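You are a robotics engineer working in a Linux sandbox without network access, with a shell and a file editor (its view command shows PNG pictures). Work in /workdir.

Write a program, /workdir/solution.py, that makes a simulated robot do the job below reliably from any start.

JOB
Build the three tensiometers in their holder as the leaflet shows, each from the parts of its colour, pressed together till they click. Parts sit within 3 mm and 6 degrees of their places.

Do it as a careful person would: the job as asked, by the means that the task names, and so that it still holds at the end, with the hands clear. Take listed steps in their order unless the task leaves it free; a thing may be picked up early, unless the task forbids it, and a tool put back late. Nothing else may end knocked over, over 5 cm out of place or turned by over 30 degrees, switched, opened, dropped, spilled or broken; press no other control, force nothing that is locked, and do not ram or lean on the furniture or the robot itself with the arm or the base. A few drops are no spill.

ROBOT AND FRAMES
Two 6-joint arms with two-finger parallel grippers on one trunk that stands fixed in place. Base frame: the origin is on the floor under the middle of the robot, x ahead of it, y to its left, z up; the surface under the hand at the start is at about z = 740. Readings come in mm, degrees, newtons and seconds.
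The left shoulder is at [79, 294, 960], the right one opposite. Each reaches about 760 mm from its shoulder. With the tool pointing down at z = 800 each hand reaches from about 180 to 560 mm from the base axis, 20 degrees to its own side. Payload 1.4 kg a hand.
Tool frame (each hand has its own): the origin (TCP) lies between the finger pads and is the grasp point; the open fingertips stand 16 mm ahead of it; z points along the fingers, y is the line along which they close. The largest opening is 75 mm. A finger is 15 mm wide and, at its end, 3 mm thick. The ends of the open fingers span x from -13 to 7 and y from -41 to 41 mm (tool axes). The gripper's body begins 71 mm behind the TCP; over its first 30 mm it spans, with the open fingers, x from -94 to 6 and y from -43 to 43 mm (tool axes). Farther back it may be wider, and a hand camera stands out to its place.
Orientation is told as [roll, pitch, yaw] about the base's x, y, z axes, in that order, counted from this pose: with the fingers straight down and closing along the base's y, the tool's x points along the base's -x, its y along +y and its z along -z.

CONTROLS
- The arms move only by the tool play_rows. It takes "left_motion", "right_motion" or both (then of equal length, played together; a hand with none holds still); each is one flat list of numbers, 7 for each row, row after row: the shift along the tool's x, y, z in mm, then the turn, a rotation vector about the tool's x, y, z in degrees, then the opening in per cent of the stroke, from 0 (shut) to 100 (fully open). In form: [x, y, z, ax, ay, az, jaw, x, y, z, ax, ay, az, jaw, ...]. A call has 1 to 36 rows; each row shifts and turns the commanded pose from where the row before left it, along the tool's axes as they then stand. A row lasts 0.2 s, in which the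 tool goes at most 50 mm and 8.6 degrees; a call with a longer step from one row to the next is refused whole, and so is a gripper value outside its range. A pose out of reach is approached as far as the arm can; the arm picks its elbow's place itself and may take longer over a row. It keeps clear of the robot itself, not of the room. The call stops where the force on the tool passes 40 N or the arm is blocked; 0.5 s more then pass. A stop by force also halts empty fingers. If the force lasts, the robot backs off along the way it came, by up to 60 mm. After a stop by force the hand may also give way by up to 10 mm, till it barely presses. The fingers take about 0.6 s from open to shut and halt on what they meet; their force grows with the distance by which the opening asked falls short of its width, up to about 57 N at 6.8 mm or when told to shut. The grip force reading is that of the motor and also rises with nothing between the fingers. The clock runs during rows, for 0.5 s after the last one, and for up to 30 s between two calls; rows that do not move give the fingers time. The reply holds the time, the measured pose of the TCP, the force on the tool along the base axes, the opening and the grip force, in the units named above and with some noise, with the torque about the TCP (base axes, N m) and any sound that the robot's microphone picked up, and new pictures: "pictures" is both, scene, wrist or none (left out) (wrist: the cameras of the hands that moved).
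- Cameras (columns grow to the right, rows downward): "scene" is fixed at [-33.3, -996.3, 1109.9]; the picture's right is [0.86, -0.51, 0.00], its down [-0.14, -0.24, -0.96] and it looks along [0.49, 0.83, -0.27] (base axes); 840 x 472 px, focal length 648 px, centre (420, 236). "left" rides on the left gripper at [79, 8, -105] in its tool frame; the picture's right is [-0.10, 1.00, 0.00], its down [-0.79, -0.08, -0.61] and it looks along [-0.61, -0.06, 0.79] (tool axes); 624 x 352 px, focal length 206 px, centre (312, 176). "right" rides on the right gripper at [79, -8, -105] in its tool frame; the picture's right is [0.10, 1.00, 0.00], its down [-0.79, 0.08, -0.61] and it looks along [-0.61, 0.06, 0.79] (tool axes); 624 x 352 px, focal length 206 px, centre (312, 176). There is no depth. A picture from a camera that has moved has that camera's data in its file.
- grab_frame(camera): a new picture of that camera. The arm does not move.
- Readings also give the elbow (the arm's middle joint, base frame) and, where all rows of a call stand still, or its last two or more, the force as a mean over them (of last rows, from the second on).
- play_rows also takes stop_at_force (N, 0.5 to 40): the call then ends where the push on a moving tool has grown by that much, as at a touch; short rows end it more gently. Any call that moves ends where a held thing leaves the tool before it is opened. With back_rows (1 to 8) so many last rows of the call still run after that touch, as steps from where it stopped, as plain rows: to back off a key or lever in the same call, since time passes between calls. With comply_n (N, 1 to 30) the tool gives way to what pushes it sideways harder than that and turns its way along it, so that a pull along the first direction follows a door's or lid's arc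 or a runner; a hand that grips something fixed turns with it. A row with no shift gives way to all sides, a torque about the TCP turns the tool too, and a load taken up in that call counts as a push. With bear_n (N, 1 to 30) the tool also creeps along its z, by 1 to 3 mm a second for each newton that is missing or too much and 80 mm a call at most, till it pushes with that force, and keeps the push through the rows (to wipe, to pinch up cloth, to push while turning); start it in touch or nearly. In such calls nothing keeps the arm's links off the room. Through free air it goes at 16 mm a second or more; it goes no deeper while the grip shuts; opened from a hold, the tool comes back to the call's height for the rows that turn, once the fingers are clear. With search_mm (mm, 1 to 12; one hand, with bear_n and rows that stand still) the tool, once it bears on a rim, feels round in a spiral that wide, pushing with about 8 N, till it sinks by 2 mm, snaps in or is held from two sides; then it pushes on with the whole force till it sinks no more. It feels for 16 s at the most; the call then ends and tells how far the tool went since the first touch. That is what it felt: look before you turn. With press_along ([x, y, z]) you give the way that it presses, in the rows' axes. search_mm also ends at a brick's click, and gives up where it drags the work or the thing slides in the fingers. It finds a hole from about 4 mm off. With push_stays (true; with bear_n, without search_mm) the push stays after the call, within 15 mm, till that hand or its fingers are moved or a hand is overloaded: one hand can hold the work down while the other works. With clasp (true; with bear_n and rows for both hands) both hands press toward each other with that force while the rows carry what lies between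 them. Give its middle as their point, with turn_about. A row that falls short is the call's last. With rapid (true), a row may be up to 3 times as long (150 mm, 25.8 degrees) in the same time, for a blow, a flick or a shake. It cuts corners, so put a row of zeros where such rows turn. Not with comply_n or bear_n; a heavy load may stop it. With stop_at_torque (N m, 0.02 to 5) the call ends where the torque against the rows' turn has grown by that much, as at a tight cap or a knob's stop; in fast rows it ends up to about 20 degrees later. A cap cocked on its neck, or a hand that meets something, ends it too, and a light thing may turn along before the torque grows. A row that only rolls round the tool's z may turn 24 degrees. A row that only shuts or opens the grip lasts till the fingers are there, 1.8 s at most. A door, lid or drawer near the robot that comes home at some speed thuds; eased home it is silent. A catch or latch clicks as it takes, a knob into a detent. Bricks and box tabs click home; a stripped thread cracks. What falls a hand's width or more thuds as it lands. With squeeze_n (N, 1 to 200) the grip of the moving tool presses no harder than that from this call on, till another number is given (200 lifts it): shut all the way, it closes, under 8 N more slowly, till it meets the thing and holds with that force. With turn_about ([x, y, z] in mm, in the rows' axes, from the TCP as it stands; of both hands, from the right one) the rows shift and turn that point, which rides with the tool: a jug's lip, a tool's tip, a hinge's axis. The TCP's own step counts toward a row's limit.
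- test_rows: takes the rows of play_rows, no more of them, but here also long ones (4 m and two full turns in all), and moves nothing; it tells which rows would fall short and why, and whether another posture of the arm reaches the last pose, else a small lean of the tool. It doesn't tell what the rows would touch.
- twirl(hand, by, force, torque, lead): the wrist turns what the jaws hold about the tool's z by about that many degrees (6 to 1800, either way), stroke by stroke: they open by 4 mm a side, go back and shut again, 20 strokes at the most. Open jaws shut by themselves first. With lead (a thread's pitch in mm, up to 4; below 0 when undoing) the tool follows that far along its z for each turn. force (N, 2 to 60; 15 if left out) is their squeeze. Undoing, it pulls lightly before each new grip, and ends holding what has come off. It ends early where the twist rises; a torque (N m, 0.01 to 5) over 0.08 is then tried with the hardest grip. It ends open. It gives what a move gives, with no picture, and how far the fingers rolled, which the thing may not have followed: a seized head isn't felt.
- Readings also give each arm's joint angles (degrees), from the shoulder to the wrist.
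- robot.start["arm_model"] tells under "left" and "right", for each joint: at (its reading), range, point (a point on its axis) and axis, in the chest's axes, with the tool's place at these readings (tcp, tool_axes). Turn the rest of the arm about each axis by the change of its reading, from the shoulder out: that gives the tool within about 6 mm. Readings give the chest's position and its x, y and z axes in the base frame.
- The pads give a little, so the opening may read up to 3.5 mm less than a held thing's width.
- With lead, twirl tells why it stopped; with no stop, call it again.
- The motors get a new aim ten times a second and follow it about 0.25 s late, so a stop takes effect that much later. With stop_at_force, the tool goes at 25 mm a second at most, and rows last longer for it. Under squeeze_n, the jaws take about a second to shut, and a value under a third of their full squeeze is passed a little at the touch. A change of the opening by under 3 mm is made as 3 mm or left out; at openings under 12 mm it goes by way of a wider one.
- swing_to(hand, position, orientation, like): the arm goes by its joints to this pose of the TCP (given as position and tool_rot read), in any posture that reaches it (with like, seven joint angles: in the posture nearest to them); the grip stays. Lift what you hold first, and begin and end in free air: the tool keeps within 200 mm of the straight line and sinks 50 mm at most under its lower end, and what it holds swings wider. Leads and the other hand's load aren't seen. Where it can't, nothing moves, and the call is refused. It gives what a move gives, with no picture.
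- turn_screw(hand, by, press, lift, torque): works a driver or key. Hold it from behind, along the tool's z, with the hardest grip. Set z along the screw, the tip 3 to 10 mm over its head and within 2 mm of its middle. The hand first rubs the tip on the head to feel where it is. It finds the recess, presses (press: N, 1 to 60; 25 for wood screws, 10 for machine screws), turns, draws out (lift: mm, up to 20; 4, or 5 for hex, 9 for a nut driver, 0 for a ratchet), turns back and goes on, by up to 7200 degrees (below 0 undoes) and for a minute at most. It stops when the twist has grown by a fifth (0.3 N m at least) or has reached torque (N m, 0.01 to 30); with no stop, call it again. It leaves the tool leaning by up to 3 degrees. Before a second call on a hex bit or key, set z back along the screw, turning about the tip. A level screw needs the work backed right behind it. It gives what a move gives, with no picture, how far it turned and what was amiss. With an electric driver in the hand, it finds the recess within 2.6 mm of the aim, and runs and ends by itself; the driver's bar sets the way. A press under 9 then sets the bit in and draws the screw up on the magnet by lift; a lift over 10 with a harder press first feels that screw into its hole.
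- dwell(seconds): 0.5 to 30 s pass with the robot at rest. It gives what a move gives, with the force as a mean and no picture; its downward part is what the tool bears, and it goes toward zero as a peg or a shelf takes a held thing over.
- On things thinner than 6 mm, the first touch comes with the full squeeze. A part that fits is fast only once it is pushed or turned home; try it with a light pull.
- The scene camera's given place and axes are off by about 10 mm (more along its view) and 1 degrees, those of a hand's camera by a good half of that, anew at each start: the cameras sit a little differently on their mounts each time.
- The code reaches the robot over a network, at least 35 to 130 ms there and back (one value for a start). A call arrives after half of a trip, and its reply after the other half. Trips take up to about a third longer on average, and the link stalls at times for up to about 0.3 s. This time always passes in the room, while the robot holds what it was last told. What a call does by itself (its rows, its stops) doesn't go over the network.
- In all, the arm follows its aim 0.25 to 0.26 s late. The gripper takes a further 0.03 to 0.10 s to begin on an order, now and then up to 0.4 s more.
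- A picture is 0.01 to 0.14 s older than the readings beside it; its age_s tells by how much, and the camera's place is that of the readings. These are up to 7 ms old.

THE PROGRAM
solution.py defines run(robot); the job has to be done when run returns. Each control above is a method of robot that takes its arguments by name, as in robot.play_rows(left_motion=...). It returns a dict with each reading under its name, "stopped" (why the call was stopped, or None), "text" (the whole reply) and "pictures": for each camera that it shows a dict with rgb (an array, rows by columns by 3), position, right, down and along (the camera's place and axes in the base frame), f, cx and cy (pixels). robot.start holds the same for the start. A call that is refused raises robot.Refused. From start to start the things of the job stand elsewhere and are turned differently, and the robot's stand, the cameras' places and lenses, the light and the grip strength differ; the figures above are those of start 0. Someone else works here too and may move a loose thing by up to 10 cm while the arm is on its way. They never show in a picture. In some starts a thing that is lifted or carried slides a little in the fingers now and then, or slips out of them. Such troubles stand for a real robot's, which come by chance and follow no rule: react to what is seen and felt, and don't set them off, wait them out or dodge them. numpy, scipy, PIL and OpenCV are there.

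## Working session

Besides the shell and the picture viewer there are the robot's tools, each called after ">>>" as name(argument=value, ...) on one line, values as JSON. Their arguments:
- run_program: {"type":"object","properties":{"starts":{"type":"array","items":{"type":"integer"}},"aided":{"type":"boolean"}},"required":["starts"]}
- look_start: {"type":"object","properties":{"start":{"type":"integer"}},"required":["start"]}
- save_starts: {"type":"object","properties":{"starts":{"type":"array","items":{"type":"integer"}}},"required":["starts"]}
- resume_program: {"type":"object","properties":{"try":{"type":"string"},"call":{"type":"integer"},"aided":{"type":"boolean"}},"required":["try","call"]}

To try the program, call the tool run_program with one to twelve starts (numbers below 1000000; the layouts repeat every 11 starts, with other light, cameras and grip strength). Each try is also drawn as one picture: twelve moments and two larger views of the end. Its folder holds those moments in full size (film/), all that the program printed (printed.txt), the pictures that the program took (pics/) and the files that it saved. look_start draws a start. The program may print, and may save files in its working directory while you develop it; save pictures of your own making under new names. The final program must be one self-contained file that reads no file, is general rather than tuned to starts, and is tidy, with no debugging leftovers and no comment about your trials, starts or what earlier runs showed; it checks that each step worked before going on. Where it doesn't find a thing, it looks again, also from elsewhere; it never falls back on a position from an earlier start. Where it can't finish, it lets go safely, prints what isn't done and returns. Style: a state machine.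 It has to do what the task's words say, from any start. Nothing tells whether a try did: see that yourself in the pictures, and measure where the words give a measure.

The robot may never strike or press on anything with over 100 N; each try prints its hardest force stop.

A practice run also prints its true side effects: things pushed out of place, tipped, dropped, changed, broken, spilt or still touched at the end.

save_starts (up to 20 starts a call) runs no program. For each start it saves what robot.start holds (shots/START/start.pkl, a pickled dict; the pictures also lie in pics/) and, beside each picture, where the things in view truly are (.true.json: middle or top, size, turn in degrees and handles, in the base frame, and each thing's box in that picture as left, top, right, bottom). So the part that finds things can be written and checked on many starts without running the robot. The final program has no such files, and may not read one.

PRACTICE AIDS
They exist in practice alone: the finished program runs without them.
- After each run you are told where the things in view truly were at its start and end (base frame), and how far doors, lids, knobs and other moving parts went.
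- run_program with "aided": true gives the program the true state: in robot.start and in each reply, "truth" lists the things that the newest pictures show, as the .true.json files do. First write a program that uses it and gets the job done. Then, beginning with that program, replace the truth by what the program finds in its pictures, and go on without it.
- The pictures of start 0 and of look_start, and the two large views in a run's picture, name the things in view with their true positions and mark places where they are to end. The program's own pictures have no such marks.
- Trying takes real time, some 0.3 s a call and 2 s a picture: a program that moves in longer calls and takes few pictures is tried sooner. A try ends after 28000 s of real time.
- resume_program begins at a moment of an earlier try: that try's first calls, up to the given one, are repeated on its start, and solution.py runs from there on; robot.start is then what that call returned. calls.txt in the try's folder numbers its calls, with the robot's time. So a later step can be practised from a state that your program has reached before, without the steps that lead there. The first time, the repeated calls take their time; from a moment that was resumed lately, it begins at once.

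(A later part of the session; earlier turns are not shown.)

```bash
cd /workdir; cat src/g_plan.py
```

```text
from f_world import *  #DEV


# ---------------------------------------------------------------- planning

Grip = namedtuple("Grip", "arm T width cost")
Hold = namedtuple("Hold", "cost tool opening way_out")
Transfer = namedtuple("Transfer", "cost part grip pick goal")

LIFT, HOVER, STAND_OFF, PRESS_PLANNED = 45.0, 24.0, 65.0, 28.0
JOINT_LEVERS = np.array([8.0, 8.0, 6.0, 4.0, 3.0, 1.5])


def grips_for(part, arms):
    """The ways of holding a part, each as the part's pose in the tool's frame."""
    heights = {"cup": {52: 0, 57: 0.2, 22: 0.5}, "collar": {5.7: 0}, "tube": {8: 0, 39: 0.3}, "gauge": {25.5: 0, 20.5: 1},
               "shaft": {8: 1, part.length - 14: 1, **{h: 0.2 * k for k, h in enumerate(np.arange(part.length - 26, 35, -24))}}
               }[part.kind]
    pads = {(0, 0, 3): 0, (0, 0, 7.5): 0.3, (0, 0, 10.5): 0.7, (0, 0, 12.5): 2}
    if part.kind == "collar":
        pads = {(0.5, 0, 12.3): 0.3, (2.2, 0, 13.2): 0, (3.5, 0, 13.6): 0.4}
    elif part.kind != "gauge":
        heights[part.length - 1.5] = 3
    grips = []
    for arm, pad in itertools.product(arms, pads):
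        for height, lean in itertools.product(heights, np.arange(-180, 180, 7.5)):
            radius = next(radius for _, high, radius, _ in part.sections if height < high)
            T = pose(pad, about(1, 180 + lean)) @ pose(-height * UP)
            grips.append(Grip(arm, T, 2 * radius, pads[pad] + heights[height] + 0.4 * ramp(abs(lean), 35, 10)))
        if part.length < FULL_OPEN - 4 and part.kind != "collar":
            grips += [Grip(arm, pose(np.add(pad, (x, 0, 0)), about(0, side)) @ pose(-part.middle), part.length,
                           2 + pads[pad] + abs(x) / 3) for side in (90, -90) for x in (0, -3.5, 3.5)]
    return grips


class Space:
    """What one arm has to keep clear of."""

    NEAR, TOUCH, MARGIN = 7.0, 0.3, 18.0

    def __init__(self, world, arm, without=(), extra=(), other_parked=True):
        self.arm, other = arm, world.drive.other(arm)
        other_arm = [Cylinder(pose(c), -r, r, r) for c, r in zip(*other.bulk(other.park if other_parked else other.q))]
        own_base = [Cylinder(pose(arm.model.root), -110, 35, 62)]
        things = [thing for thing in (*world.things, *extra) if thing not in without]
        self.groups = [[box] for box in world.room()] + [other_arm, own_base] + [thing.solids() for thing in things]
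        self.bounds = [(np.min([s.T[:3, 3] - s.extent for s in solids], 0), np.max([s.T[:3, 3] + s.extent for s in solids], 0))
                       for solids in self.groups]

    def gaps(self, q, opening, load, far):
        """The distance from the arm to each obstacle, up to far, for each row of joint angles."""
        centres, radii = self.arm.spheres(q, opening, load)
        owners, radii = np.repeat(np.arange(len(centres)), len(radii)), np.tile(radii, len(centres))
        gaps, centres = np.full((len(self.groups), len(centres)), float(far)), centres.reshape(-1, 3)
        bottoms = centres[:, 2] - radii - far
        for gap, solids, (low, high) in zip(gaps, self.groups, self.bounds):
            near = np.flatnonzero(bottoms < high[2])
            for k in (1, 0):
                near = near[np.abs(centres[near, k] - (low[k] + high[k]) / 2) - radii[near] < (high[k] - low[k]) / 2 + far]
            if len(near):
                distances = np.min([solid.distance(centres[near]) for solid in solids], 0)
                np.minimum.at(gap, owners[near], distances - radii[near])
        return gaps.T

    def toll(self, tools, opening, wanted=NEAR, slack=0.0):
        """What it costs to pass along each row of tool poses; infinite where that can't be done."""
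        q = self.arm.solve(tools)
        cost, ok = np.full(len(q), np.inf), joint_room(q).min(1) > 1
        if ok.any():
            gaps = self.gaps(q[ok].reshape(-1, 6), opening, None, wanted).reshape(ok.sum(), q.shape[1], -1).min(1)
            tight = (1 - gaps / wanted) ** 2
            cost[ok] = np.where(gaps.min(1) > self.TOUCH - slack, 0.4 * tight[:, 0] + 3 * tight[:, 1:].sum(1), np.inf)
        return cost

    def route(self, goal):
        """Corners of a free path in joint space to the goal, from a lazily checked roadmap; None if there is none."""
        arm, ends = self.arm, np.array([self.arm.q, goal])
        opening = arm.opening if arm.load else max(arm.opening, arm.jaw)
        slack = 0.8 * self.gaps(ends, opening, arm.load, self.MARGIN) - 0.5

        def free(q):
            away = norm((q[:, None] - ends) * JOINT_LEVERS)[..., None]
            needed = np.minimum((slack + 0.12 * away).min(1), 0.8 * self.MARGIN)
            return (self.gaps(q, opening, arm.load, self.MARGIN) >= needed).all(1)

        def passable(a, b):
            return free(np.linspace(a, b, 3 + int(norm((b - a) * JOINT_LEVERS) / 10))).all()

        if passable(*ends):
            return [goal]
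        random = np.random.default_rng(0)
        raised = arm.solve(shifted(arm.model.tool(ends)[:, None], grid([0, -60], [0], [30, 70, 130]))).reshape(-1, 6)
        blend = ends[0] + random.random((160, 1)) * (ends[1] - ends[0])
        folded = blend + random.random((160, 1)) * (np.c_[blend[:, 0], np.tile([-15, 95, 60, 0, 0], (160, 1))] - blend)
        nodes = np.vstack([raised, folded + random.normal(size=(160, 6)) * [8, 8, 8, 12, 8, 10]])
        nodes = nodes[joint_room(nodes) > 2]
        nodes = np.vstack([ends, nodes[free(nodes)]])
        lengths, checked = norm((nodes[:, None] - nodes) * JOINT_LEVERS) + 20, set()
        for _ in range(1500):
            total, previous = dijkstra(lengths, indices=1, return_predecessors=True)
            if np.isinf(total[0]):
                break
            path = [0]
            while path[-1] != 1:
                path.append(previous[path[-1]])
            for a, b in zip(path, path[1:]):
                if (a, b) not in checked and not passable(nodes[a], nodes[b]):
                    lengths[a, b] = lengths[b, a] = np.inf
                    break
                checked.add((a, b))
            else:
                return list(nodes[path[1:]])
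        return None


def posture_cost(q):
    return np.where(joint_room(q) > 2, 4 * ramp(joint_room(q), 14, 2) ** 2 + (q[..., 4] / 65) ** 2 + (q[..., 5] / 120) ** 2,
                    np.inf)


class Site:
    """A part at one place, with the ways in which a hand can get at it there."""

    SPINS = pose(np.zeros(3), about(2, np.arange(0.0, 360.0, 10.0)))

    def __init__(self, world, part, grips, without, extra=(), rise=LIFT, seat=False):
        self.world, self.part, self.grips = world, part, grips
        self.without, self.extra, self.rise, self.seat = without, extra, rise, seat
        self.tools = along(part.T[:3, 3], part.axis) @ self.SPINS @ inverse(np.array([g.T for g in grips]))[:, None]
        self.rough = np.full(self.tools.shape[:2], np.inf)
        usable = (np.abs(self.tools[..., 2, 1]) < 0.55) & (self.tools[..., 2, 2] < 0.45)
        for arm in {grip.arm for grip in grips}:
            own = usable & np.array([grip.arm is arm for grip in grips])[:, None]
            T, hand = self.tools[own], arm.hand_spheres(30.0)
            q = arm.solve(T) if own.any() else np.zeros((0, 6))
            cost = posture_cost(q) + 4 * np.abs(T[:, 2, 1])
            cost[(T[:, 2, :3] @ hand[:, :3].T - hand[:, 3]).min(1) + T[:, 2, 3] < TABLE] = np.inf
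            for tried in (tool for hand, tool in world.tried if hand is arm):
                cost += 2.5 * (norm(T[:, :3, 3] - tried[:3, 3]) < 15) * ((T[:, :3, :3] * tried[:3, :3]).sum((1, 2)) > 2.85)
            if seat:
                cost += 12 * (T[:, 2, 0] > -0.1)
            if seat and part.kind in PUSH_FITS:
                lead = arm.pressing(q, PRESS_PLANNED)
                cost = np.where(joint_room(lead) > 0, cost + np.abs(lead - q)[:, 3:].sum(1) / 12, np.inf)
            self.rough[own] = cost
        self.least, self.holds, self.spaces = self.rough.min(1), {}, {}

    def with_grips(self, grips):
        """The same site for a part as it sits in the hand; on the bench it may be let go of a little higher."""
        for higher in (0, 2, 5, 9)[:1 if self.seat else 4]:
            site = Site(self.world, self.part.at(shifted(self.part.T, higher * UP)), grips, self.without, self.extra,
                        self.rise, self.seat)
            if site.hold(0):
                break
        return site

    def hold(self, k):
        """The best way to be at the part with one of the grips, or None."""
        if k not in self.holds:
            self.holds[k] = min(self.options(k), key=lambda hold: hold.cost, default=None)
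        return self.holds[k]

    def options(self, k):
        arm, _, width, _ = self.grips[k]
        if arm not in self.spaces:
            self.spaces[arm] = [Space(self.world, arm, self.without, [*self.extra, *own]) for own in ([], [self.part])]
        around, with_part = self.spaces[arm]
        spins = np.flatnonzero(np.isfinite(self.rough[k]))
        best = np.inf
        for margin, aside in ((14, 0), (7, 0), (7, 1.7), (7, -1.7)):
            tools, opening = self.tools[k, spins] @ pose([0, aside, 0]), min(width + margin, FULL_OPEN)
            costs = self.rough[k, spins] + with_part.toll(tools[:, None], opening)
            for cost, tool, rough in sorted(zip(costs, tools, self.rough[k, spins]), key=lambda row: row[0]):
                if cost >= best:
                    break
                rising = around.toll(shifted(tool, np.linspace(0, self.rise, 6)[1:, None] * UP)[None], width)[0]
                if np.isfinite(rising):
                    back = -tool[:3, 2]
                    ways = STAND_OFF * unit([back, back + UP, UP, back * [1, 1, 0] + 0.2 * UP])
                    paths = shifted(tool, ways[:, None] * np.array([0, 0.12, 0.26, 0.42, 0.6, 0.8, 1])[:, None])
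                    tolls = with_part.toll(paths, opening) + 0.5 * with_part.toll(paths[:, -1:], opening, Space.MARGIN)
                    total = rough + tolls.min() + 0.5 * rising
                    if total < best:
                        best = total
                        yield Hold(total, tool, opening, ways[tolls.argmin()])
            if best < self.least[k] + 1:
                break

    def cheapest(self):
        """What the easiest hold on the part costs."""
        bounds, best = self.least + [grip.cost for grip in self.grips], np.inf
        for k in np.argsort(bounds):
            if bounds[k] >= best - 1:
                return best
            if self.hold(k):
                best = min(best, self.hold(k).cost + self.grips[k].cost)
        return best


def least_cost(source, goal):
    return source.least + goal.least + [grip.cost for grip in source.grips]


def transfer(source, goal, limit=np.inf):
    """The cheapest way to take a part from one site to another in one grip, or None."""
    bounds, best = least_cost(source, goal), None
    for k in np.argsort(bounds):
        if bounds[k] >= limit - 0.3:
            break
        if source.hold(k) and goal.hold(k):
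            cost = source.hold(k).cost + goal.hold(k).cost + source.grips[k].cost
            if cost < limit:
                limit, best = cost, Transfer(cost, source.part, source.grips[k], source.hold(k), goal)
    return best


class Planner:
    """Chooses how to take each part to its place, and where to look from."""

    GOOD_ENOUGH = 13.0

    def __init__(self, world):
        self.world, self.arms, self.judged = world, world.drive.arms, []

    def short_of_seat(self, kind, colour):
        """A collar is let go of where the hand's body nears the top of the shaft; it slides the rest of the way."""
        return max(1.0, self.world.entry(kind, colour) - 80) if kind == "collar" else 0.0

    def seat(self, part, colour, grips):
        """The site of a part's place on its stack."""
        T, entry = self.world.place_of(part.kind, colour, upright=True), self.world.entry(part.kind, colour)
        short = self.short_of_seat(part.kind, colour)
        return Site(self.world, part.at(shifted(T, short * UP)), grips, [part], rise=entry - short + HOVER, seat=True)

    def free_spots(self, part):
        """A few places on the bare bench with room all round, in easy reach."""
        x0, _, y0, y1 = self.world.bench
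        spots = grid(np.arange(x0 + 65, 600, 15), np.arange(y0 + 100, y1 - 150, 15), [TABLE + 0.8])
        room = np.min([solid.distance(spots + 8 * UP) for thing in self.world.things if thing is not part
                       for solid in thing.solids()], 0) - part.length / 2
        awkward = np.min([np.abs(norm((spots - arm.model.root)[:, :2]) - 370) for arm in self.arms], 0)
        room[(np.abs(spots - self.world.holder.centre)[:, 1] < 270) & (spots[:, 0] > self.world.holder.centre[0] - 100)] = 0
        worth = np.where(room > 18, np.minimum(room, 65) - 0.25 * awkward - 0.03 * norm(spots - part.centre), -np.inf)
        chosen = []
        while len(chosen) < 4 and np.isfinite(worth.max()):
            chosen.append(spots[worth.argmax()])
            worth[norm(spots - chosen[-1]) < 130] = -np.inf
        return chosen

    def rests(self, part, grips):
        """Sites on the bench at which a part can be set down."""
        return [Site(self.world, part.resting(spot, tilt, yaw), grips, [part])
                for spot in self.free_spots(part) for tilt in RESTING_TILTS[part.kind][:1 if part.kind == "collar" else 3]
                for yaw in (np.arange(0, 360, 30) if tilt else [0])]

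    def fetch(self, parts, colour):
        """The next transfer toward seating one of these parts, and whether it ends on the stack."""
        grips = grips_for(parts[0], self.arms)
        sources = [Site(self.world, part, grips, [part]) for part in parts]
        seat = self.seat(parts[0], colour, grips)
        direct = min(filter(None, (transfer(source, seat) for source in sources)), key=lambda t: t.cost, default=None)
        if direct and direct.cost < self.GOOD_ENOUGH:
            return direct, True
        for source in sources:
            detour = self.regrasp(source, seat, direct.cost - 3 if direct else np.inf)
            if detour:
                return detour, False
        return (direct, True) if direct else (self.clear_round(parts[0]), False)

    def take_hold(self, part):
        """A hold on a part that stands on its stack, for pressing it there."""
        site = Site(self.world, part, grips_for(part, self.arms), [part], rise=8.0, seat=True)
        return transfer(site, site)

    def rescue(self, steps):
        """A transfer that brings a part forward which the stacks, as they will be at its turn, would shut in."""
        world = self.world
        for part in [p for p in world.parts if norm(p.centre - world.holder.centre) < 330 and p not in self.judged]:
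            turns = [k for k, step in enumerate(steps) if part.serves(*step)]
            grips, later = grips_for(part, self.arms), world.finished(steps[:max(turns, default=0)])
            now, then = (Site(world, part, grips, world.parts, extra).cheapest() for extra in ((), later))
            if then > now + 2.5:
                move = self.set_aside(Site(world, part, grips, [part]), self.rests(part, grips)) or self.clear_round(part)
                if move:
                    return move
            self.judged.append(part)
        return None

    def nearest_rest(self, part, grips):
        """The easiest place on the bench for a part that is in the hand."""
        rests = [rest for rest in (site.with_grips(grips) for site in self.rests(part, grips)) if rest.hold(0)]
        return min(rests, key=lambda rest: rest.hold(0).cost + norm(rest.part.centre - part.centre) / 200, default=None)

    def regrasp(self, source, seat, limit):
        """A transfer to a place on the bench from which the part can be seated, or at least is nearer to upright."""
        part, best = source.part, None
        if np.isinf(source.cheapest()):
            return None
        rests = self.rests(part, source.grips)
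        bounds = [max(least_cost(source, rest).min(), least_cost(rest, seat).min()) for rest in rests]
        for bound, rest in sorted(zip(bounds, rests), key=lambda row: row[0])[:25]:
            onward = bound < limit - 1 and transfer(rest, seat, limit)
            first = onward and transfer(source, rest, limit)
            if first:
                best, limit = first, max(first.cost, onward.cost)
        if np.isinf(limit):
            return self.set_aside(source, [rest for rest in rests if rest.part.tilt < part.tilt + 5])
        return best

    @staticmethod
    def set_aside(source, rests):
        best = None
        for rest in sorted(rests, key=lambda rest: least_cost(source, rest).min())[:12]:
            best = transfer(source, rest, best.cost if best else np.inf) or best
        return best

    def clear_round(self, part):
        """A transfer that takes a loose neighbour out of the way."""
        for other in sorted(self.world.parts, key=lambda other: norm(other.centre - part.centre))[1:]:
            if norm(other.centre - part.centre) < 110:
                source = Site(self.world, other, grips_for(other, self.arms), [other])
                rests = [rest for rest in self.rests(other, source.grips) if norm(rest.part.centre - part.centre) > 130]
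                move = self.set_aside(source, rests)
                if move:
                    return move
        return None

    def vantage(self, point, used, arms=None):
        """An arm and joint angles from which its camera sees a point, from a direction unlike the used ones."""
        best = (-np.inf, None, None)
        for arm in arms or self.arms:
            yaws, tilts, reach = grid(np.arange(-75, 76, 25), np.arange(-20, 81, 20), [110, 170]).T
            tools = tool_pose(np.tile(point, (len(yaws), 1)), yaws + bearing(point - arm.model.root), tilts)
            tools = tools @ pose(-np.c_[np.full(len(reach), 50), 0 * reach, reach])
            costs = posture_cost(arm.solve(tools)) + 3 * Space(self.world, arm).toll(tools[:, None], FULL_OPEN, 35.0)
            for tool, cost in zip(tools[costs < 5], costs[costs < 5]):
                eye = (tool @ arm.model.mount())[:3, 3]
                hidden = cast_all(self.world.fixtures, eye, (point - eye)[None])[0][0] < 0.9
                worth = min([angle(eye - point, other - point) for other in used] + [45]) / 10 - cost - 5 * hidden
                worth -= norm((arm.solve(tool) - arm.q) * JOINT_LEVERS) / 600
                if worth > best[0]:
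                    best = (worth, arm, arm.solve(tool))
        return best[1:]
```

```bash
cd /workdir; cat src/f_world.py
```

```text
from e_finding import *  #DEV


# ---------------------------------------------------------------- what is known of the bench

BENCH = np.array([-270.0, 430.0, -650.0, 650.0])
PAD = np.array([0.0, 0.0, 7.0])
GOOD, POOR, GAIN, LEAST = 0.62, 0.45, 0.12, 0.5
PLATFORM = Box(np.eye(4), (-300, -432, 760), (170, 432, 857))


class World:
    """The fixtures, the loose parts and the stacks in the holder, kept up to date by each look."""

    def __init__(self, drive):
        self.drive = drive
        self.estimator = Estimator(arm.model for arm in drive.arms)
        self.holder = self.bench = None
        self.fixtures, self.parts, self.stacks = [], [], {}
        self.missing = [Part(kind, BLACK if kind == "collar" else colour) for kind in STEPS for colour in COLOURS]
        self.edge_counts, self.tried = {}, []

    @property
    def things(self):
        return self.fixtures + self.parts + list(self.stacks.values())

    def room(self):
        """The bench, the walls at its back and left end, and the robot's stand."""
        if self.bench is None:
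            return [Box(np.eye(4), (0, -2000, 0), (2000, 2000, TABLE + 170)), PLATFORM]
        x0, x1, y0, y1 = self.bench
        return [Box(np.eye(4), (x0 - 10, y0 - 10, 0), (x1, y1, TABLE)), PLATFORM,
                Box(np.eye(4), (-500, y1, 0), (x1, y1 + 500, 2000)), Box(np.eye(4), (x1, y0, 0), (x1 + 500, y1, 2000))]

    def snap(self, arm):
        other = self.drive.other(arm)
        view = View(self.drive.picture(arm), arm.model, arm.opening, other.bulk(other.q), arm.light)
        arm.light = view.light
        return view

    def calibrate(self, views):
        """Works out the arms' errors from pictures of the fingers and of the holder; tells whether it was seen."""
        for model in (arm.model for arm in self.drive.arms):
            own = [view for view in views if view.rig is model]
            P = np.diag(model.SPREAD ** 2)
            model.values[model.MOUNT], P[model.MOUNT, model.MOUNT] = fit_mount(model, own[:3])
            self.estimator.put(model, P)
            for view in own:
                view.place()
                view.mask()
        sightings = list(filter(None, map(sight_holder, views)))
        if len({s.view.rig for s in sightings}) < 2:
            return False
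        x, y, _ = np.median([s.body.T[:3, 3] for s in sightings], 0)
        self.holder = Holder(pose([x, y, TABLE], about(2, np.median([bearing(s.body.T[:3, 0]) for s in sightings]))))
        self.add(self.holder, spread([40.0, 40.0, 0.05], [0.02, 0.02, 8.0]))
        for sighting in sightings:
            sighting.body = self.holder
        self.estimator.update([s.view for s in sightings], (40, 20, 10, 5, 3), commit=False,
                              matches=[[s] for s in sightings])
        self.estimator.update(views, (6, 4, 3, 2), commit=False)
        self.bench = BENCH + np.repeat(self.holder.centre[:2], 2)
        return True

    def map(self, views):
        """Finds the leaflet, the racks and the parts, and fits everything to the pictures together."""
        self.repaint(views)
        leaflet = find_leaflet(views, self.bench, self.things)
        if leaflet:
            self.fixtures.append(leaflet)
        self.repaint(views)
        for rack in find_racks(views, self.bench, self.things):
            self.add(rack, LEVEL)
        self.estimator.update(views, (4, 3, 2), self.things, commit=False)
        self.discover(views)
        self.estimator.update(views, (3, 2, 2), self.things)
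        self.discover(views)

    def repaint(self, views):
        for view in views:
            view.paint(self.things, afresh=True)

    def add(self, thing, covariance):
        (self.parts if isinstance(thing, Part) else self.fixtures).append(thing)
        self.estimator.put(thing, covariance)

    def remove(self, part):
        self.estimator.drop(part)
        self.parts = [other for other in self.parts if other is not part]

    def lose(self, part):
        """Gives up a part's place; the search for it begins where it was."""
        self.remove(part)
        self.missing.insert(0, part)

    def spot(self, views):
        """The missing parts that some pictures seem to show."""
        self.repaint(views)
        return find_parts(views, self.bench, self.missing, self.things) if views else []

    def discover(self, views):
        for part in self.spot(views):
            self.missing.remove(next(p for p in self.missing if (p.kind, p.colour) == (part.kind, part.colour)))
            self.add(part, settle(part, self.things))

    def look(self, arm, target=None, unsure=()):
        """Takes a picture and adjusts the estimates to it; parts that have gone from their places are given up."""
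        view = self.snap(arm)
        if arm.load:
            self.measure_load(arm, view)
        held = [arm.held()] if arm.load else list(unsure)
        for part in [p for p in self.parts if self.paint_share(p, view, held) < 0.2]:
            self.lose(part)
        self.estimator.loosen(arm.model, np.diag((0.03 * arm.model.SPREAD) ** 2))
        if target in self.parts:
            self.estimator.loosen(target, spread([0.7, 0.7, 0.15], [0.3, 0.3, 1.5]))
        elif target in self.stacks.values():
            self.estimator.loosen(target, self.wobble(target))
        self.edge_counts = self.estimator.update([view], (5, 3, 2, 2), self.things + held)
        arm.play = view.play
        if arm.load:
            view.hide(arm.held().outline(), 3)
        self.trace(view, arm, target)  #DEV
        return view

    def paint_share(self, part, view, held):
        """The share of a part's visible paint that has its colour in the picture; 1 where too little shows."""
        drawn = view.render(part)
        if not drawn:
            return 1.0
        (x0, y0, _, _), depth, surface = drawn
        uv = np.argwhere(surface == part.colour)[:, ::-1] + [x0, y0]
        blocked = cast_all(view.in_front(part, self.things + held), view.eye, view.rays(uv))[0]
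        x, y = uv[view.shows(uv) & (blocked > depth[surface == part.colour])].T
        return view.maps[part.colour][y, x].mean() if len(x) > max(120, 0.4 * len(uv)) else 1.0

    def agreement(self, thing):
        """The share of a thing's edges that the last look found where they should be."""
        agreeing, expected = self.edge_counts.get(thing, (0, 0))
        return agreeing / (expected + 5)

    def measure_load(self, arm, view):
        """Fits the held part to the picture: about as it was taken up, else as it may have slid or swung since."""
        tool = view.T @ inverse(arm.model.mount())
        sight_line = along(np.zeros(3), -arm.model.mount()[:3, 3] * [1, 0, 1])[:3, :3]

        def fit(T, shift, depth, turn, reaches):
            part = arm.held(tool @ T)
            J = np.eye(6)
            J[:3, 3:] = np.radians(np.cross(np.eye(3), part.centre - carry(tool, PAD))).T
            covariance = spread([shift, 0.4, depth], 0, tool[:3, :3] @ sight_line) + spread(0, [0.8, turn, 0.8], tool[:3, :3])
            agreeing, expected, _ = fit_body(part, [view], J @ covariance @ J.T, reaches, list(self.stacks.values()))
            return agreeing / (expected + 15), inverse(tool) @ part.T

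        def pixels(T):
            return view.project(carry(tool @ T, arm.load.skin()))[0]

        arm.load_agreement, arm.load.T = fit(arm.taken, 2.0, 0.7 if arm.load.kind == "collar" else 1.2, 2.0, (4, 3, 2, 2))
        if arm.load_agreement < GOOD:
            starts = np.vstack([grid([-5, 0, 5], [-6, 0, 6], [0]), grid([0], [0, 8], [-12, 12])])
            if arm.load_agreement < POOR:
                starts = np.vstack([starts, grid([-11, 0, 11], [-6, 3, 12], [0]), grid([0], [0], np.arange(-75, 76, 15))])
            fits = [fit(nudged(arm.taken, np.r_[x, 0, z, 0, turn, 0], PAD), 4.0, 4.0, 5.0, (7, 5, 3, 2, 2)) for x, z, turn in starts]
            share, T = max(fits, key=lambda found: found[0] - 0.004 * norm(difference(found[1], arm.taken)))
            if share > max(arm.load_agreement + GAIN, LEAST) and np.median(np.abs(pixels(T) - pixels(arm.load.T))[:, 1]) > 1.5:
                arm.load_agreement, arm.load.T, arm.taken = share, T, T

    @staticmethod
    def wobble(stack):
        """How a stack may have rocked in its hole."""
        J = np.eye(6)
        J[:3, 3:] = np.radians(np.cross(np.eye(3), stack.middle)).T
        return J @ spread([0.4, 0.4, 0.1], [0.8, 0.8, 0.01]) @ J.T

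    def place_of(self, kind, colour, upright=False):
        """Where a part belongs: on its stack as that stands, or as it should stand."""
        base = self.stacks[colour].T if colour in self.stacks and not upright else self.holder.seat(colour)
        return base @ pose(seat_height(kind, colour) * UP)

    def entry(self, kind, colour):
        """How far above its place a part first meets the holder or the stack."""
        return Holder.TOP - Holder.FLOOR if kind == "cup" else self.stacks[colour].length - seat_height(kind, colour)

    def perch(self, part, colour):
        """How far a loose part is above its place if it sits on the axis of that stack; else None."""
        off = carry(inverse(self.place_of(part.kind, colour)), part.centre) - part.middle
        return float(off[2]) if norm(off[:2]) < 9 and off[2] > -8 else None

    def find_on_stack(self, part, colour, views):
        """A part as the pictures show it on its stack, home or not; None if they don't show it there."""
        seat, heights = self.place_of(part.kind, colour), np.arange(0, self.entry(part.kind, colour) + 3, 4)
        self.repaint(views)
        tellings = [view.telling(part.colour) for view in views]
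        scores = np.array([support(part.at(seat @ pose(h * UP)), views, tellings) for h in heights])
        shares = scores[:, 0] / (scores[:, 1] + 30)
        height = heights[shares.argmax()]
        seen = part.at(seat @ pose(height * UP))
        covariance = spread([1.5, 1.5, 4], 1.5) if height < 10 else spread(3.0, 10.0)
        agreeing, expected, _ = fit_body(seen, views, covariance, (9, 6, 4, 3, 2, 2), self.things)
        print(f"   check {agreeing}/{expected} share {shares.max():.2f} at {height}", carry(inverse(seat), seen.point(0)).round(1), round(seen.tilt, 1))  #DEV
        return seen if agreeing > 0.4 * expected + 3 and shares.max() > 0.2 and self.perch(seen, colour) is not None else None

    def stack(self, top, colour):
        return Part("stack", colour, self.holder.seat(colour), stack_profile(top, colour))

    def finished(self, steps):
        """The stacks as they will stand after these further steps."""
        return [self.stack(top, colour) for colour, top in {colour: kind for kind, colour in steps}.items()]

    def build(self, top, colour):
        """Records which part is now the topmost of a stack."""
        self.estimator.drop(self.stacks.get(colour))
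        self.stacks[colour] = self.stack(top, colour)
        self.estimator.put(self.stacks[colour], self.wobble(self.stacks[colour]))

    def detach_gauge(self, colour):
        """Counts the gauge of a finished stack as a loose part again, so that it can be taken hold of."""
        T, gauge = self.stacks[colour].T, Part("gauge", colour, self.place_of("gauge", colour))
        self.build("tube", colour)
        self.stacks[colour].T = T
        self.add(gauge, spread(1.0, 1.0))
        return gauge
```

```bash
cd /workdir; cat src/c_vision.py
```

```text
from b_bodies import *  #DEV


# ---------------------------------------------------------------- pictures and edge fitting
G0, G1 = 0.05, 0.15

class View:
    """One picture with its camera pose and maps that tell which surface each pixel may show."""

    def __init__(self, picture, rig, opening, other_arm, light):
        self.rig, self.opening, self.other_arm = rig, opening, other_arm
        self.rgb = picture["rgb"].astype(np.float32)
        self.f, self.c = picture["f"], np.array([picture["cx"], picture["cy"]]) - 0.5
        u, _, vt = np.linalg.svd(np.c_[picture["right"], picture["down"], picture["along"]])
        self.given = pose(picture["position"], u @ vt)
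        self.height, self.width = self.rgb.shape[:2]
        self.hidden = np.zeros((self.height, self.width), np.uint8)
        self.play = np.zeros(6)
        self.light, self.maps = light, {}
        self.depth = self.surface = None
        self.place()
        self.mask()
        self.classify()

    def place(self):
        self.T = self.rig.camera(self, self.rig.values, self.play)

    @property
    def eye(self):
        return self.T[:3, 3]

    def project(self, points):
        P = (points - self.eye) @ self.T[:3, :3]
        return self.c + self.f * P[..., :2] / np.maximum(P[..., 2:], 1e-3), P[..., 2]

    def rays(self, uv):
        return np.c_[(uv - self.c) / self.f, np.ones(len(uv))] @ self.T[:3, :3].T

    def on_plane(self, uv, z):
        rays = self.rays(np.atleast_2d(uv))
        return self.eye + rays * (z - self.eye[2]) / np.minimum(rays[:, 2:], -1e-3)

    def shows(self, uv, border=3):
        ok = ((uv > border) & (uv < [self.width - 1 - border, self.height - 1 - border])).all(-1)
        i = np.rint(uv[ok]).astype(int)
        ok[ok] = self.hidden[i[:, 1], i[:, 0]] == 0
        return ok

    def hide(self, points, pad):
        """Masks the convex hull of some points."""
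        uv, depth = self.project(points)
        if (depth > 1).sum() >= 3:
            hull = cv2.convexHull(np.rint(np.clip(uv[depth > 1], -4000, 4000)).astype(np.int32))
            cv2.fillConvexPoly(self.hidden, hull, 1)
            cv2.polylines(self.hidden, [hull], True, 1, 2 * pad + 1)

    def mask(self):
        """Hides the pixels that show the robot itself."""
        tool, opening = self.T @ inverse(self.rig.mount()), self.opening
        self.hidden[:] = 0
        self.hide_spheres(*self.other_arm)
        self.hide(carry(tool, PALM), 3)
        for side in (1, -1):
            self.hide(carry(tool, finger_points(FINGER_TIP, side, opening)), 2)
            self.hide(carry(tool, finger_points(FINGER_ROOT, side, opening)), 3)
        bar = grid([9, -5], [-opening / 2 - 20, max(opening / 2, 38 - opening / 2)], [-57, -70])
        self.hide(carry(tool, bar * [1, -SIDE[self.rig.hand], 1]), 3)

    def classify(self):
        """Takes the bare bench as neutral grey and works out the surface maps."""
        uv, depth = self.project(grid(np.arange(330, 660, 8), np.arange(-520, 360, 8), [TABLE]))
        i = np.rint(uv[self.shows(uv) & (depth > 0)]).astype(int)
        seen = self.rgb[i[:, 1], i[:, 0]]
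        if len(seen) > 300 or self.light is None:
            tint = np.log((seen[:, [0, 2]] + 4) / (seen[:, 1:2] + 4))
            grey = (np.abs(tint - [0.07, -0.19]) < 0.22).all(1) & (seen[:, 1] > 0.6 * np.percentile(seen[:, 1], 75))
            if grey.sum() > 0.4 * len(seen) or self.light is None:
                self.light = np.median(seen[grey] if grey.any() else seen, 0)
        r, g, b = np.moveaxis(np.log(self.rgb * (128 / self.light) + 8), 2, 0)
        red, blue = r - g, b - g
        bright = np.log(self.rgb.mean(2) * (128 / self.light.mean()) + 8) - np.float32(np.log(136))
        lit = ramp(np.maximum(np.maximum(r, g), b), 3.3, 3.7)
        tint = np.maximum(np.abs(red), 0.6 * np.abs(blue))
        self.maps = {GREEN: ramp(np.minimum(-red, 0.1 - blue), 0.16, 0.4) * lit,
                     ORANGE: ramp(red, 0.41, 0.57) * lit,
                     BLUE: ramp(np.minimum(blue, (blue - red) / 1.7), 0.24, 0.44) * lit,
                     BLACK: ramp(bright, -0.6, -0.95) * ramp(tint, 0.4, 0.25),
                     WHITE: ramp(bright, 0.0, 0.25) * ramp(tint, 0.25, 0.15),
                     WOOD: ramp(red, 0.1, 0.18) * ramp(red, 0.55, 0.43) * ramp(blue, -0.15, -0.27) * lit,
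                     OTHER: ramp(tint, 0.14, 0.08) * ramp(np.abs(bright + 0.1), 0.55, 0.4),
                     DARK: -bright / 0.55}

    def hide_spheres(self, centres, radii):
        uv, depth = self.project(centres)
        for centre, d, radius in zip(uv, depth, radii):
            off = norm(centre - self.c) / self.f
            if d > 0.6 * radius and off < 4:
                size = self.f * radius / d * np.hypot(1, off)
                cv2.circle(self.hidden, tuple(int(c) for c in centre), int(size), 1, -1)

    def render(self, body, pad=0, clip=True):
        """The window (left, top, right, bottom) that a body covers, with its depth and surface there."""
        uv, depth = self.project(body.outline())
        size = np.array([self.width, self.height])
        low, high = np.floor(uv.min(0)).astype(int) - pad, np.ceil(uv.max(0)).astype(int) + pad + 1
        if depth.max() < 20 or (high <= 0).any() or (low >= size).any() or (not clip and depth.min() < 40):
            return None
        if clip:
            low, high = np.maximum(low, 0), np.minimum(high, size)
        pixels = grid(np.arange(low[1], high[1]), np.arange(low[0], high[0]))[:, ::-1]
        depth, surface = body.cast(self.eye, self.rays(pixels))
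        return (*low, *high), depth.reshape((high - low)[::-1]), surface.reshape((high - low)[::-1])

    def paint(self, bodies, afresh=False):
        """Keeps a record of which pixels the known bodies account for."""
        if afresh:
            self.depth = np.full(self.hidden.shape, 1e5, np.float32)
            self.surface = np.zeros(self.hidden.shape, np.uint8)
        for (x0, y0, x1, y1), depth, surface in filter(None, map(self.render, bodies)):
            nearer = depth < self.depth[y0:y1, x0:x1]
            self.depth[y0:y1, x0:x1][nearer] = depth[nearer]
            self.surface[y0:y1, x0:x1][nearer] = surface[nearer]

    def telling(self, colour):
        """The pixels that can tell of a new thing of this colour."""
        alike = (DARK, HOLE, BLACK, PAPER) if colour == BLACK else (colour, PAPER)
        taken = cv2.dilate(np.isin(self.surface, alike).astype(np.uint8), np.ones((5, 5), np.uint8))
        return ((taken | self.hidden) == 0).astype(np.float32)

    def read_at(self, image, points, behind=6.0):
        """A map's values at some points of the room, and which of these points are in sight."""
        uv, depth = self.project(points)
        seen = self.shows(uv) & (depth > 20)
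        x, y = np.rint(np.where(seen[:, None], uv, 0)).astype(int).T
        seen &= self.depth[y, x] > depth - behind
        return image[y, x] * seen, seen

    def sample(self, image, uv):
        uv = uv.astype(np.float32)
        return cv2.remap(image, uv[..., 0], uv[..., 1], cv2.INTER_LINEAR, borderMode=cv2.BORDER_REPLICATE)

    def locate(self, uv, normals, surfaces, reach):
        """Seeks along each normal where the surface ends; gives offsets in pixels and which were found."""
        d = np.arange(-reach - 2.5, reach + 2.6, 0.5)
        lines = uv[:, None] + d[:, None] * normals[:, None]
        values = np.zeros(lines.shape[:2])
        for surface in np.unique(surfaces):
            image = self.maps[DARK if surface in (BLACK, HOLE, PAPER) else surface]
            values[surfaces == surface] = self.sample(image, lines[surfaces == surface]) * (-1.5 if surface == PAPER else 1)
        total = np.cumsum(np.c_[np.zeros(len(values)), values], 1)
        j = np.arange(5, len(d) - 5)
        gain = (total[:, j] - total[:, j - 5] - total[:, j + 6] + total[:, j + 1]) / 5
        gain = np.minimum(gain, 0.8 + 0.2 * gain)
        best = (gain - 0.15 * (d[j] / reach) ** 2).argmax(1)
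        offset, found = d[j][best], gain[np.arange(len(best)), best] > 0.35
        across = np.arange(-2.5, 2.6, 0.5)
        for _ in range(2):
            strip = self.sample(self.rgb, uv[:, None] + (offset[:, None] + across)[..., None] * normals[:, None])
            outer = strip[:, -2:].mean(1)
            jump = strip[:, :2].mean(1) - outer
            contrast = (jump * jump).sum(1) + 1e-6
            share = ((strip - outer[:, None]) * jump[:, None]).sum(2) / contrast[:, None]
            offset = offset + np.clip(0.5 * (share[:, 2:-2] - 0.5).sum(1), -1.2, 1.2)
        return offset, found & (contrast > 150) & self.shows(uv + offset[:, None] * normals)

    def locate_any(self, uv, normals, reach):
        """Seeks along each normal the nearest clear change of colour; gives offsets in pixels and which were found."""
        d = np.arange(-reach - 1, reach + 1.1, 0.5)
        lines, aside = uv[:, None] + d[:, None] * normals[:, None], (normals[:, ::-1] * [1, -1])[:, None]
        strip = np.mean([self.sample(self.rgb, lines + k * aside) for k in (-1, 0, 1)], 0)
        slope = norm(strip[:, 2:] - strip[:, :-2])
        before, here, after = slope[:, :-2], slope[:, 1:-1], slope[:, 2:]
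        gain = ramp(here / (norm(strip[:, 2:-2]) + 60), G0, G1) * (here > before) * (here >= after)
        best = np.arange(len(uv)), (gain * (1 - 0.6 * (d[2:-2] / reach) ** 2)).argmax(1)
        offset = (d[2:-2] + 0.25 * (before - after) / np.minimum(before - 2 * here + after, -1e-6))[best]
        return offset, (gain[best] > 0) & self.shows(uv + offset[:, None] * normals)

    def normals(self, points, directions):
        uv = self.project(points)[0]
        t = unit(self.project(points + 0.2 * directions)[0] - uv)
        return np.c_[-t[:, 1], t[:, 0]]

    def in_front(self, body, things):
        """Those things that may stand in the line of sight to a body."""
        to_body = body.centre - self.eye
        near = []
        for thing in things:
            to_thing = thing.centre - self.eye
            spread = np.degrees(np.arcsin(min(body.size / norm(to_body), 1)) + np.arcsin(min(thing.size / norm(to_thing), 1)))
            if thing is not body and norm(to_thing) - thing.size < norm(to_body) + body.size \
                    and angle(to_body, to_thing) < spread:
                near.append(thing)
        return near


class Sighting:
    """Points on a body's edges and the places in a picture where those edges were found."""

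    NOISE, BIAS, SHIFT, ENOUGH = 0.3, 0.18, 0.08, 20

    def __init__(self, view, body, points, uv, normals, surfaces, reach):
        offset, found = view.locate_any(uv, normals, reach) if surfaces[0] == ANY else view.locate(uv, normals, surfaces, reach)
        self.view, self.body, self.expected, self.surfaces = view, body, len(points), surfaces[found]
        self.points, self.normals = points[found], normals[found]
        self.uv = (uv + offset[:, None] * normals)[found]

    @classmethod
    def of(cls, view, body, things, reach):
        centre, depth = view.project(body.centre)
        if depth < 20 or (np.abs(centre - view.c) > view.c + 2.5 * view.f * body.size / depth).any():
            return None
        local = carry(inverse(body.T), view.eye)
        points, directions, surfaces = map(np.concatenate, zip(*body.edges(local, 2.5 * depth / view.f)))
        points = points * body.scale
        world = carry(body.T, points)
        uv, depth = view.project(world)
        ok = view.shows(uv) & (depth > 25)
        if ok.sum() < 5:
            return None
        points, uv, depth, surfaces = points[ok], uv[ok], depth[ok], surfaces[ok]
        n = view.normals(world[ok], directions[ok] @ body.T[:3, :3].T)
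        probes = np.vstack([uv + k * n for k in (0, -0.3, 0.3, -2, 2)])
        t, met = cast_all([body] + view.in_front(body, things), view.eye, view.rays(probes))
        t, met = t.reshape(5, -1), met.reshape(5, -1)
        inner = met == surfaces
        dark = np.isin(met[1:3], (BLACK, HOLE, DARK)).all(0) & (surfaces == DARK)
        marked = np.isin(met[1:3], tuple(COLOURS)).any(0) & (surfaces == DARK)
        border = (inner[1] != inner[2]) & (inner[1] == inner[3]) & (inner[2] == inner[4]) & ~dark & ~marked
        ok = ((np.maximum(t[1], t[2]) > depth - 2.5) & (t[0] > depth - 4) & (np.abs(t[1:3] - depth).min(0) < 8)
              & (border | (surfaces == ANY)))
        if ok.sum() < 5:
            return None
        n[np.where(surfaces == ANY, t[4] < t[3], inner[2])] *= -1
        return cls(view, body, points[ok], uv[ok], n[ok], surfaces[ok], reach)

    def errors(self):
        return ((self.view.project(carry(self.body.T, self.points))[0] - self.uv) * self.normals).sum(1)

    def agreeing(self):
        return int((np.abs(self.errors()) < 1.0).sum())

    def equations(self, centre, reach):
        """Normal equations for a shift of the body and a turn of it about the centre."""
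        view, n = self.view, self.normals
        world = carry(self.body.T, self.points)
        P = (world - view.eye) @ view.T[:3, :3]
        slope = np.c_[n, -(n * P[:, :2]).sum(1) / P[:, 2]] * (view.f / P[:, 2:]) @ view.T[:3, :3].T
        J = np.c_[slope, np.radians(np.cross(world - centre, slope)), np.ones(len(n)), n]
        r = self.errors()
        scale = self.NOISE + 0.3 * max(reach - 2, 0)
        w = 1 / (scale ** 2 + 0.6 * r ** 2) / max(1.0, len(r) / self.ENOUGH / (1 + self.body.size // 100 * 2))
        H, g = J.T @ (J * w[:, None]), J.T @ (r * w)
        K = H[:6, 6:] @ np.linalg.inv(H[6:, 6:] + np.diag(np.array([self.BIAS, self.SHIFT, self.SHIFT]) ** -2))
        return H[:6, :6] - K @ H[6:, :6], g[:6] - K @ g[6:]


def fit_body(body, views, covariance, reaches, things=()):
    """Fits one body to pictures whose camera poses are known; gives (agreeing, expected, covariance)."""
    prior, moved, seen = np.linalg.inv(covariance), np.zeros(6), []
    H = prior
    for reach in reaches:
        seen = [s for s in (Sighting.of(v, body, things, reach) for v in views) if s]
        for _ in range(2):
            terms = [s.equations(body.centre, reach) for s in seen]
            H = prior + sum(t[0] for t in terms)
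            step = -np.linalg.solve(H, prior @ moved + sum(t[1] for t in terms))
            body.move(step)
            moved += step
    return sum(s.agreeing() for s in seen), sum(s.expected for s in seen), np.linalg.inv(H)


def spread(shift, turn, frame=np.eye(3)):
    """A pose covariance from standard deviations along and about the axes of a frame."""
    C = np.zeros((6, 6))
    C[:3, :3] = frame @ np.diag(np.broadcast_to(shift, 3) ** 2.0) @ frame.T
    C[3:, 3:] = frame @ np.diag(np.broadcast_to(turn, 3) ** 2.0) @ frame.T
    return C


def fit_mount(rig, views):
    """Finds how a hand's camera sits on it from the outline of the fingers; gives values and covariance."""
    rows = [(*line_samples(*finger_points([a, b], side, views[0].opening), 2.5, DARK), np.full(1, side * outward))
            for side in (1, -1) for a, b, outward in FINGER_EDGES]
    points, directions, surfaces = (np.concatenate([r[k] for r in rows]) for k in range(3))
    outward = np.concatenate([np.repeat(r[3], len(r[0])) for r in rows])
    sigma = rig.SPREAD[rig.MOUNT]
    fingers, best = Body(None), (-1, None, None)

    def sight(view, reach):
        view.T, view.hidden[:] = np.eye(4), 0
        world = carry(fingers.T, points)
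        n = view.normals(world, directions @ fingers.T[:3, :3].T)
        n *= np.sign(np.where(outward == 0, -n[:, 1], n[:, 0] * outward))[:, None]
        return Sighting(view, fingers, points, view.project(world)[0], n, surfaces, reach)

    for start in grid([-5, 0, 5], [-6, 0, 6], [-9, 0, 9]):
        values = np.r_[start, 0, 0, 0]
        for reach in (8, 5, 3, 2, 2):
            fingers.T = inverse(rig.given_mount @ pose(values[:3], rotation(values[3:])))
            seen = [sight(v, reach) for v in views]
            terms = [s.equations(np.zeros(3), reach) for s in seen]
            H = np.diag(sigma ** -2) + sum(t[0] for t in terms) / len(views)
            values = values - np.linalg.solve(H, values / sigma ** 2 - sum(t[1] for t in terms) / len(views))
        share = sum(s.agreeing() for s in seen) / sum(s.expected for s in seen)
        if share > best[0]:
            best = (share, values, np.linalg.inv(H))
    print('mount', best[0], best[1])  #DEV
    return best[1:]


class Estimator:
    """Joint Gaussian estimate of the rigs' errors and of the poses of the bodies on the bench."""

    def __init__(self, rigs):
        self.items, self.P = [], np.zeros((0, 0))
        for rig in rigs:
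            self.put(rig, np.diag(rig.SPREAD ** 2))

    @property
    def bodies(self):
        return [item for item in self.items if isinstance(item, Body)]

    def span(self, item):
        sizes = [6 if isinstance(i, Body) else len(i.values) for i in self.items]
        k = self.items.index(item)
        return np.arange(sum(sizes[:k]), sum(sizes[:k + 1]))

    def drop(self, item):
        if item in self.items:
            gone = self.span(item)
            self.P = np.delete(np.delete(self.P, gone, 0), gone, 1)
            self.items.remove(item)

    def put(self, item, covariance):
        self.drop(item)
        self.items.append(item)
        n = len(self.P)
        self.P = np.pad(self.P, (0, len(covariance)))
        self.P[n:, n:] = covariance

    def loosen(self, item, covariance):
        self.P[np.ix_(self.span(item), self.span(item))] += covariance

    def update(self, views, reaches, things=(), commit=True, matches=None):
        """Adjusts everything to some pictures; gives each body's (agreeing, expected) edge counts."""
        n = len(self.P)
        prior = np.diag(np.concatenate([np.zeros(n)] + [v.rig.PLAY ** -2 for v in views]))
        prior[:n, :n] = np.linalg.inv(self.P)
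        spans = {item: self.span(item) for item in self.items}
        moved, H, seen = np.concatenate([np.zeros(n)] + [v.play for v in views]), prior, []
        for reach in reaches:
            seen = matches or [[s for s in (Sighting.of(v, b, [*self.bodies, *things], reach) for b in self.bodies) if s]
                               for v in views]
            for _ in range(2):
                H, g = prior.copy(), prior @ moved
                for k, view in enumerate(views):
                    self.gather(view, seen[k], reach, spans, n + 6 * k + np.arange(6), H, g)
                step = -np.linalg.solve(H, g)
                moved += step
                for item, span in spans.items():
                    item.move(step[span])
                for k, view in enumerate(views):
                    view.play = moved[n + 6 * k:n + 6 * k + 6].copy()
                    view.place()
        if commit:
            self.P = np.linalg.inv(H)[:n, :n]
            self.P = (self.P + self.P.T) / 2
        counts = {}
        for s in itertools.chain(*seen):
            counts[s.body] = counts.get(s.body, 0) + np.array([s.agreeing(), s.expected])
        return counts

    @staticmethod
    def gather(view, sightings, reach, spans, play_span, H, g):
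        rig, m = view.rig, len(view.rig.values)
        probe = 1e-3 * np.eye(m + 6)
        camera = difference(rig.camera(view, rig.values + probe[:, :m], view.play + probe[:, m:]), view.T).T / 1e-3
        for s in sightings:
            if (len(s.points) if reach > 2 else s.agreeing()) < 0.45 * s.expected:
                continue
            Hs, gs = s.equations(s.body.centre, reach)
            J = -camera
            J[:3] += np.radians(np.cross(J[3:].T, s.body.centre - view.eye)).T
            J = np.c_[J, np.eye(6)]
            span = np.r_[spans[rig], play_span, spans[s.body]]
            H[np.ix_(span, span)] += J.T @ Hs @ J
            g[span] += J.T @ gs
```

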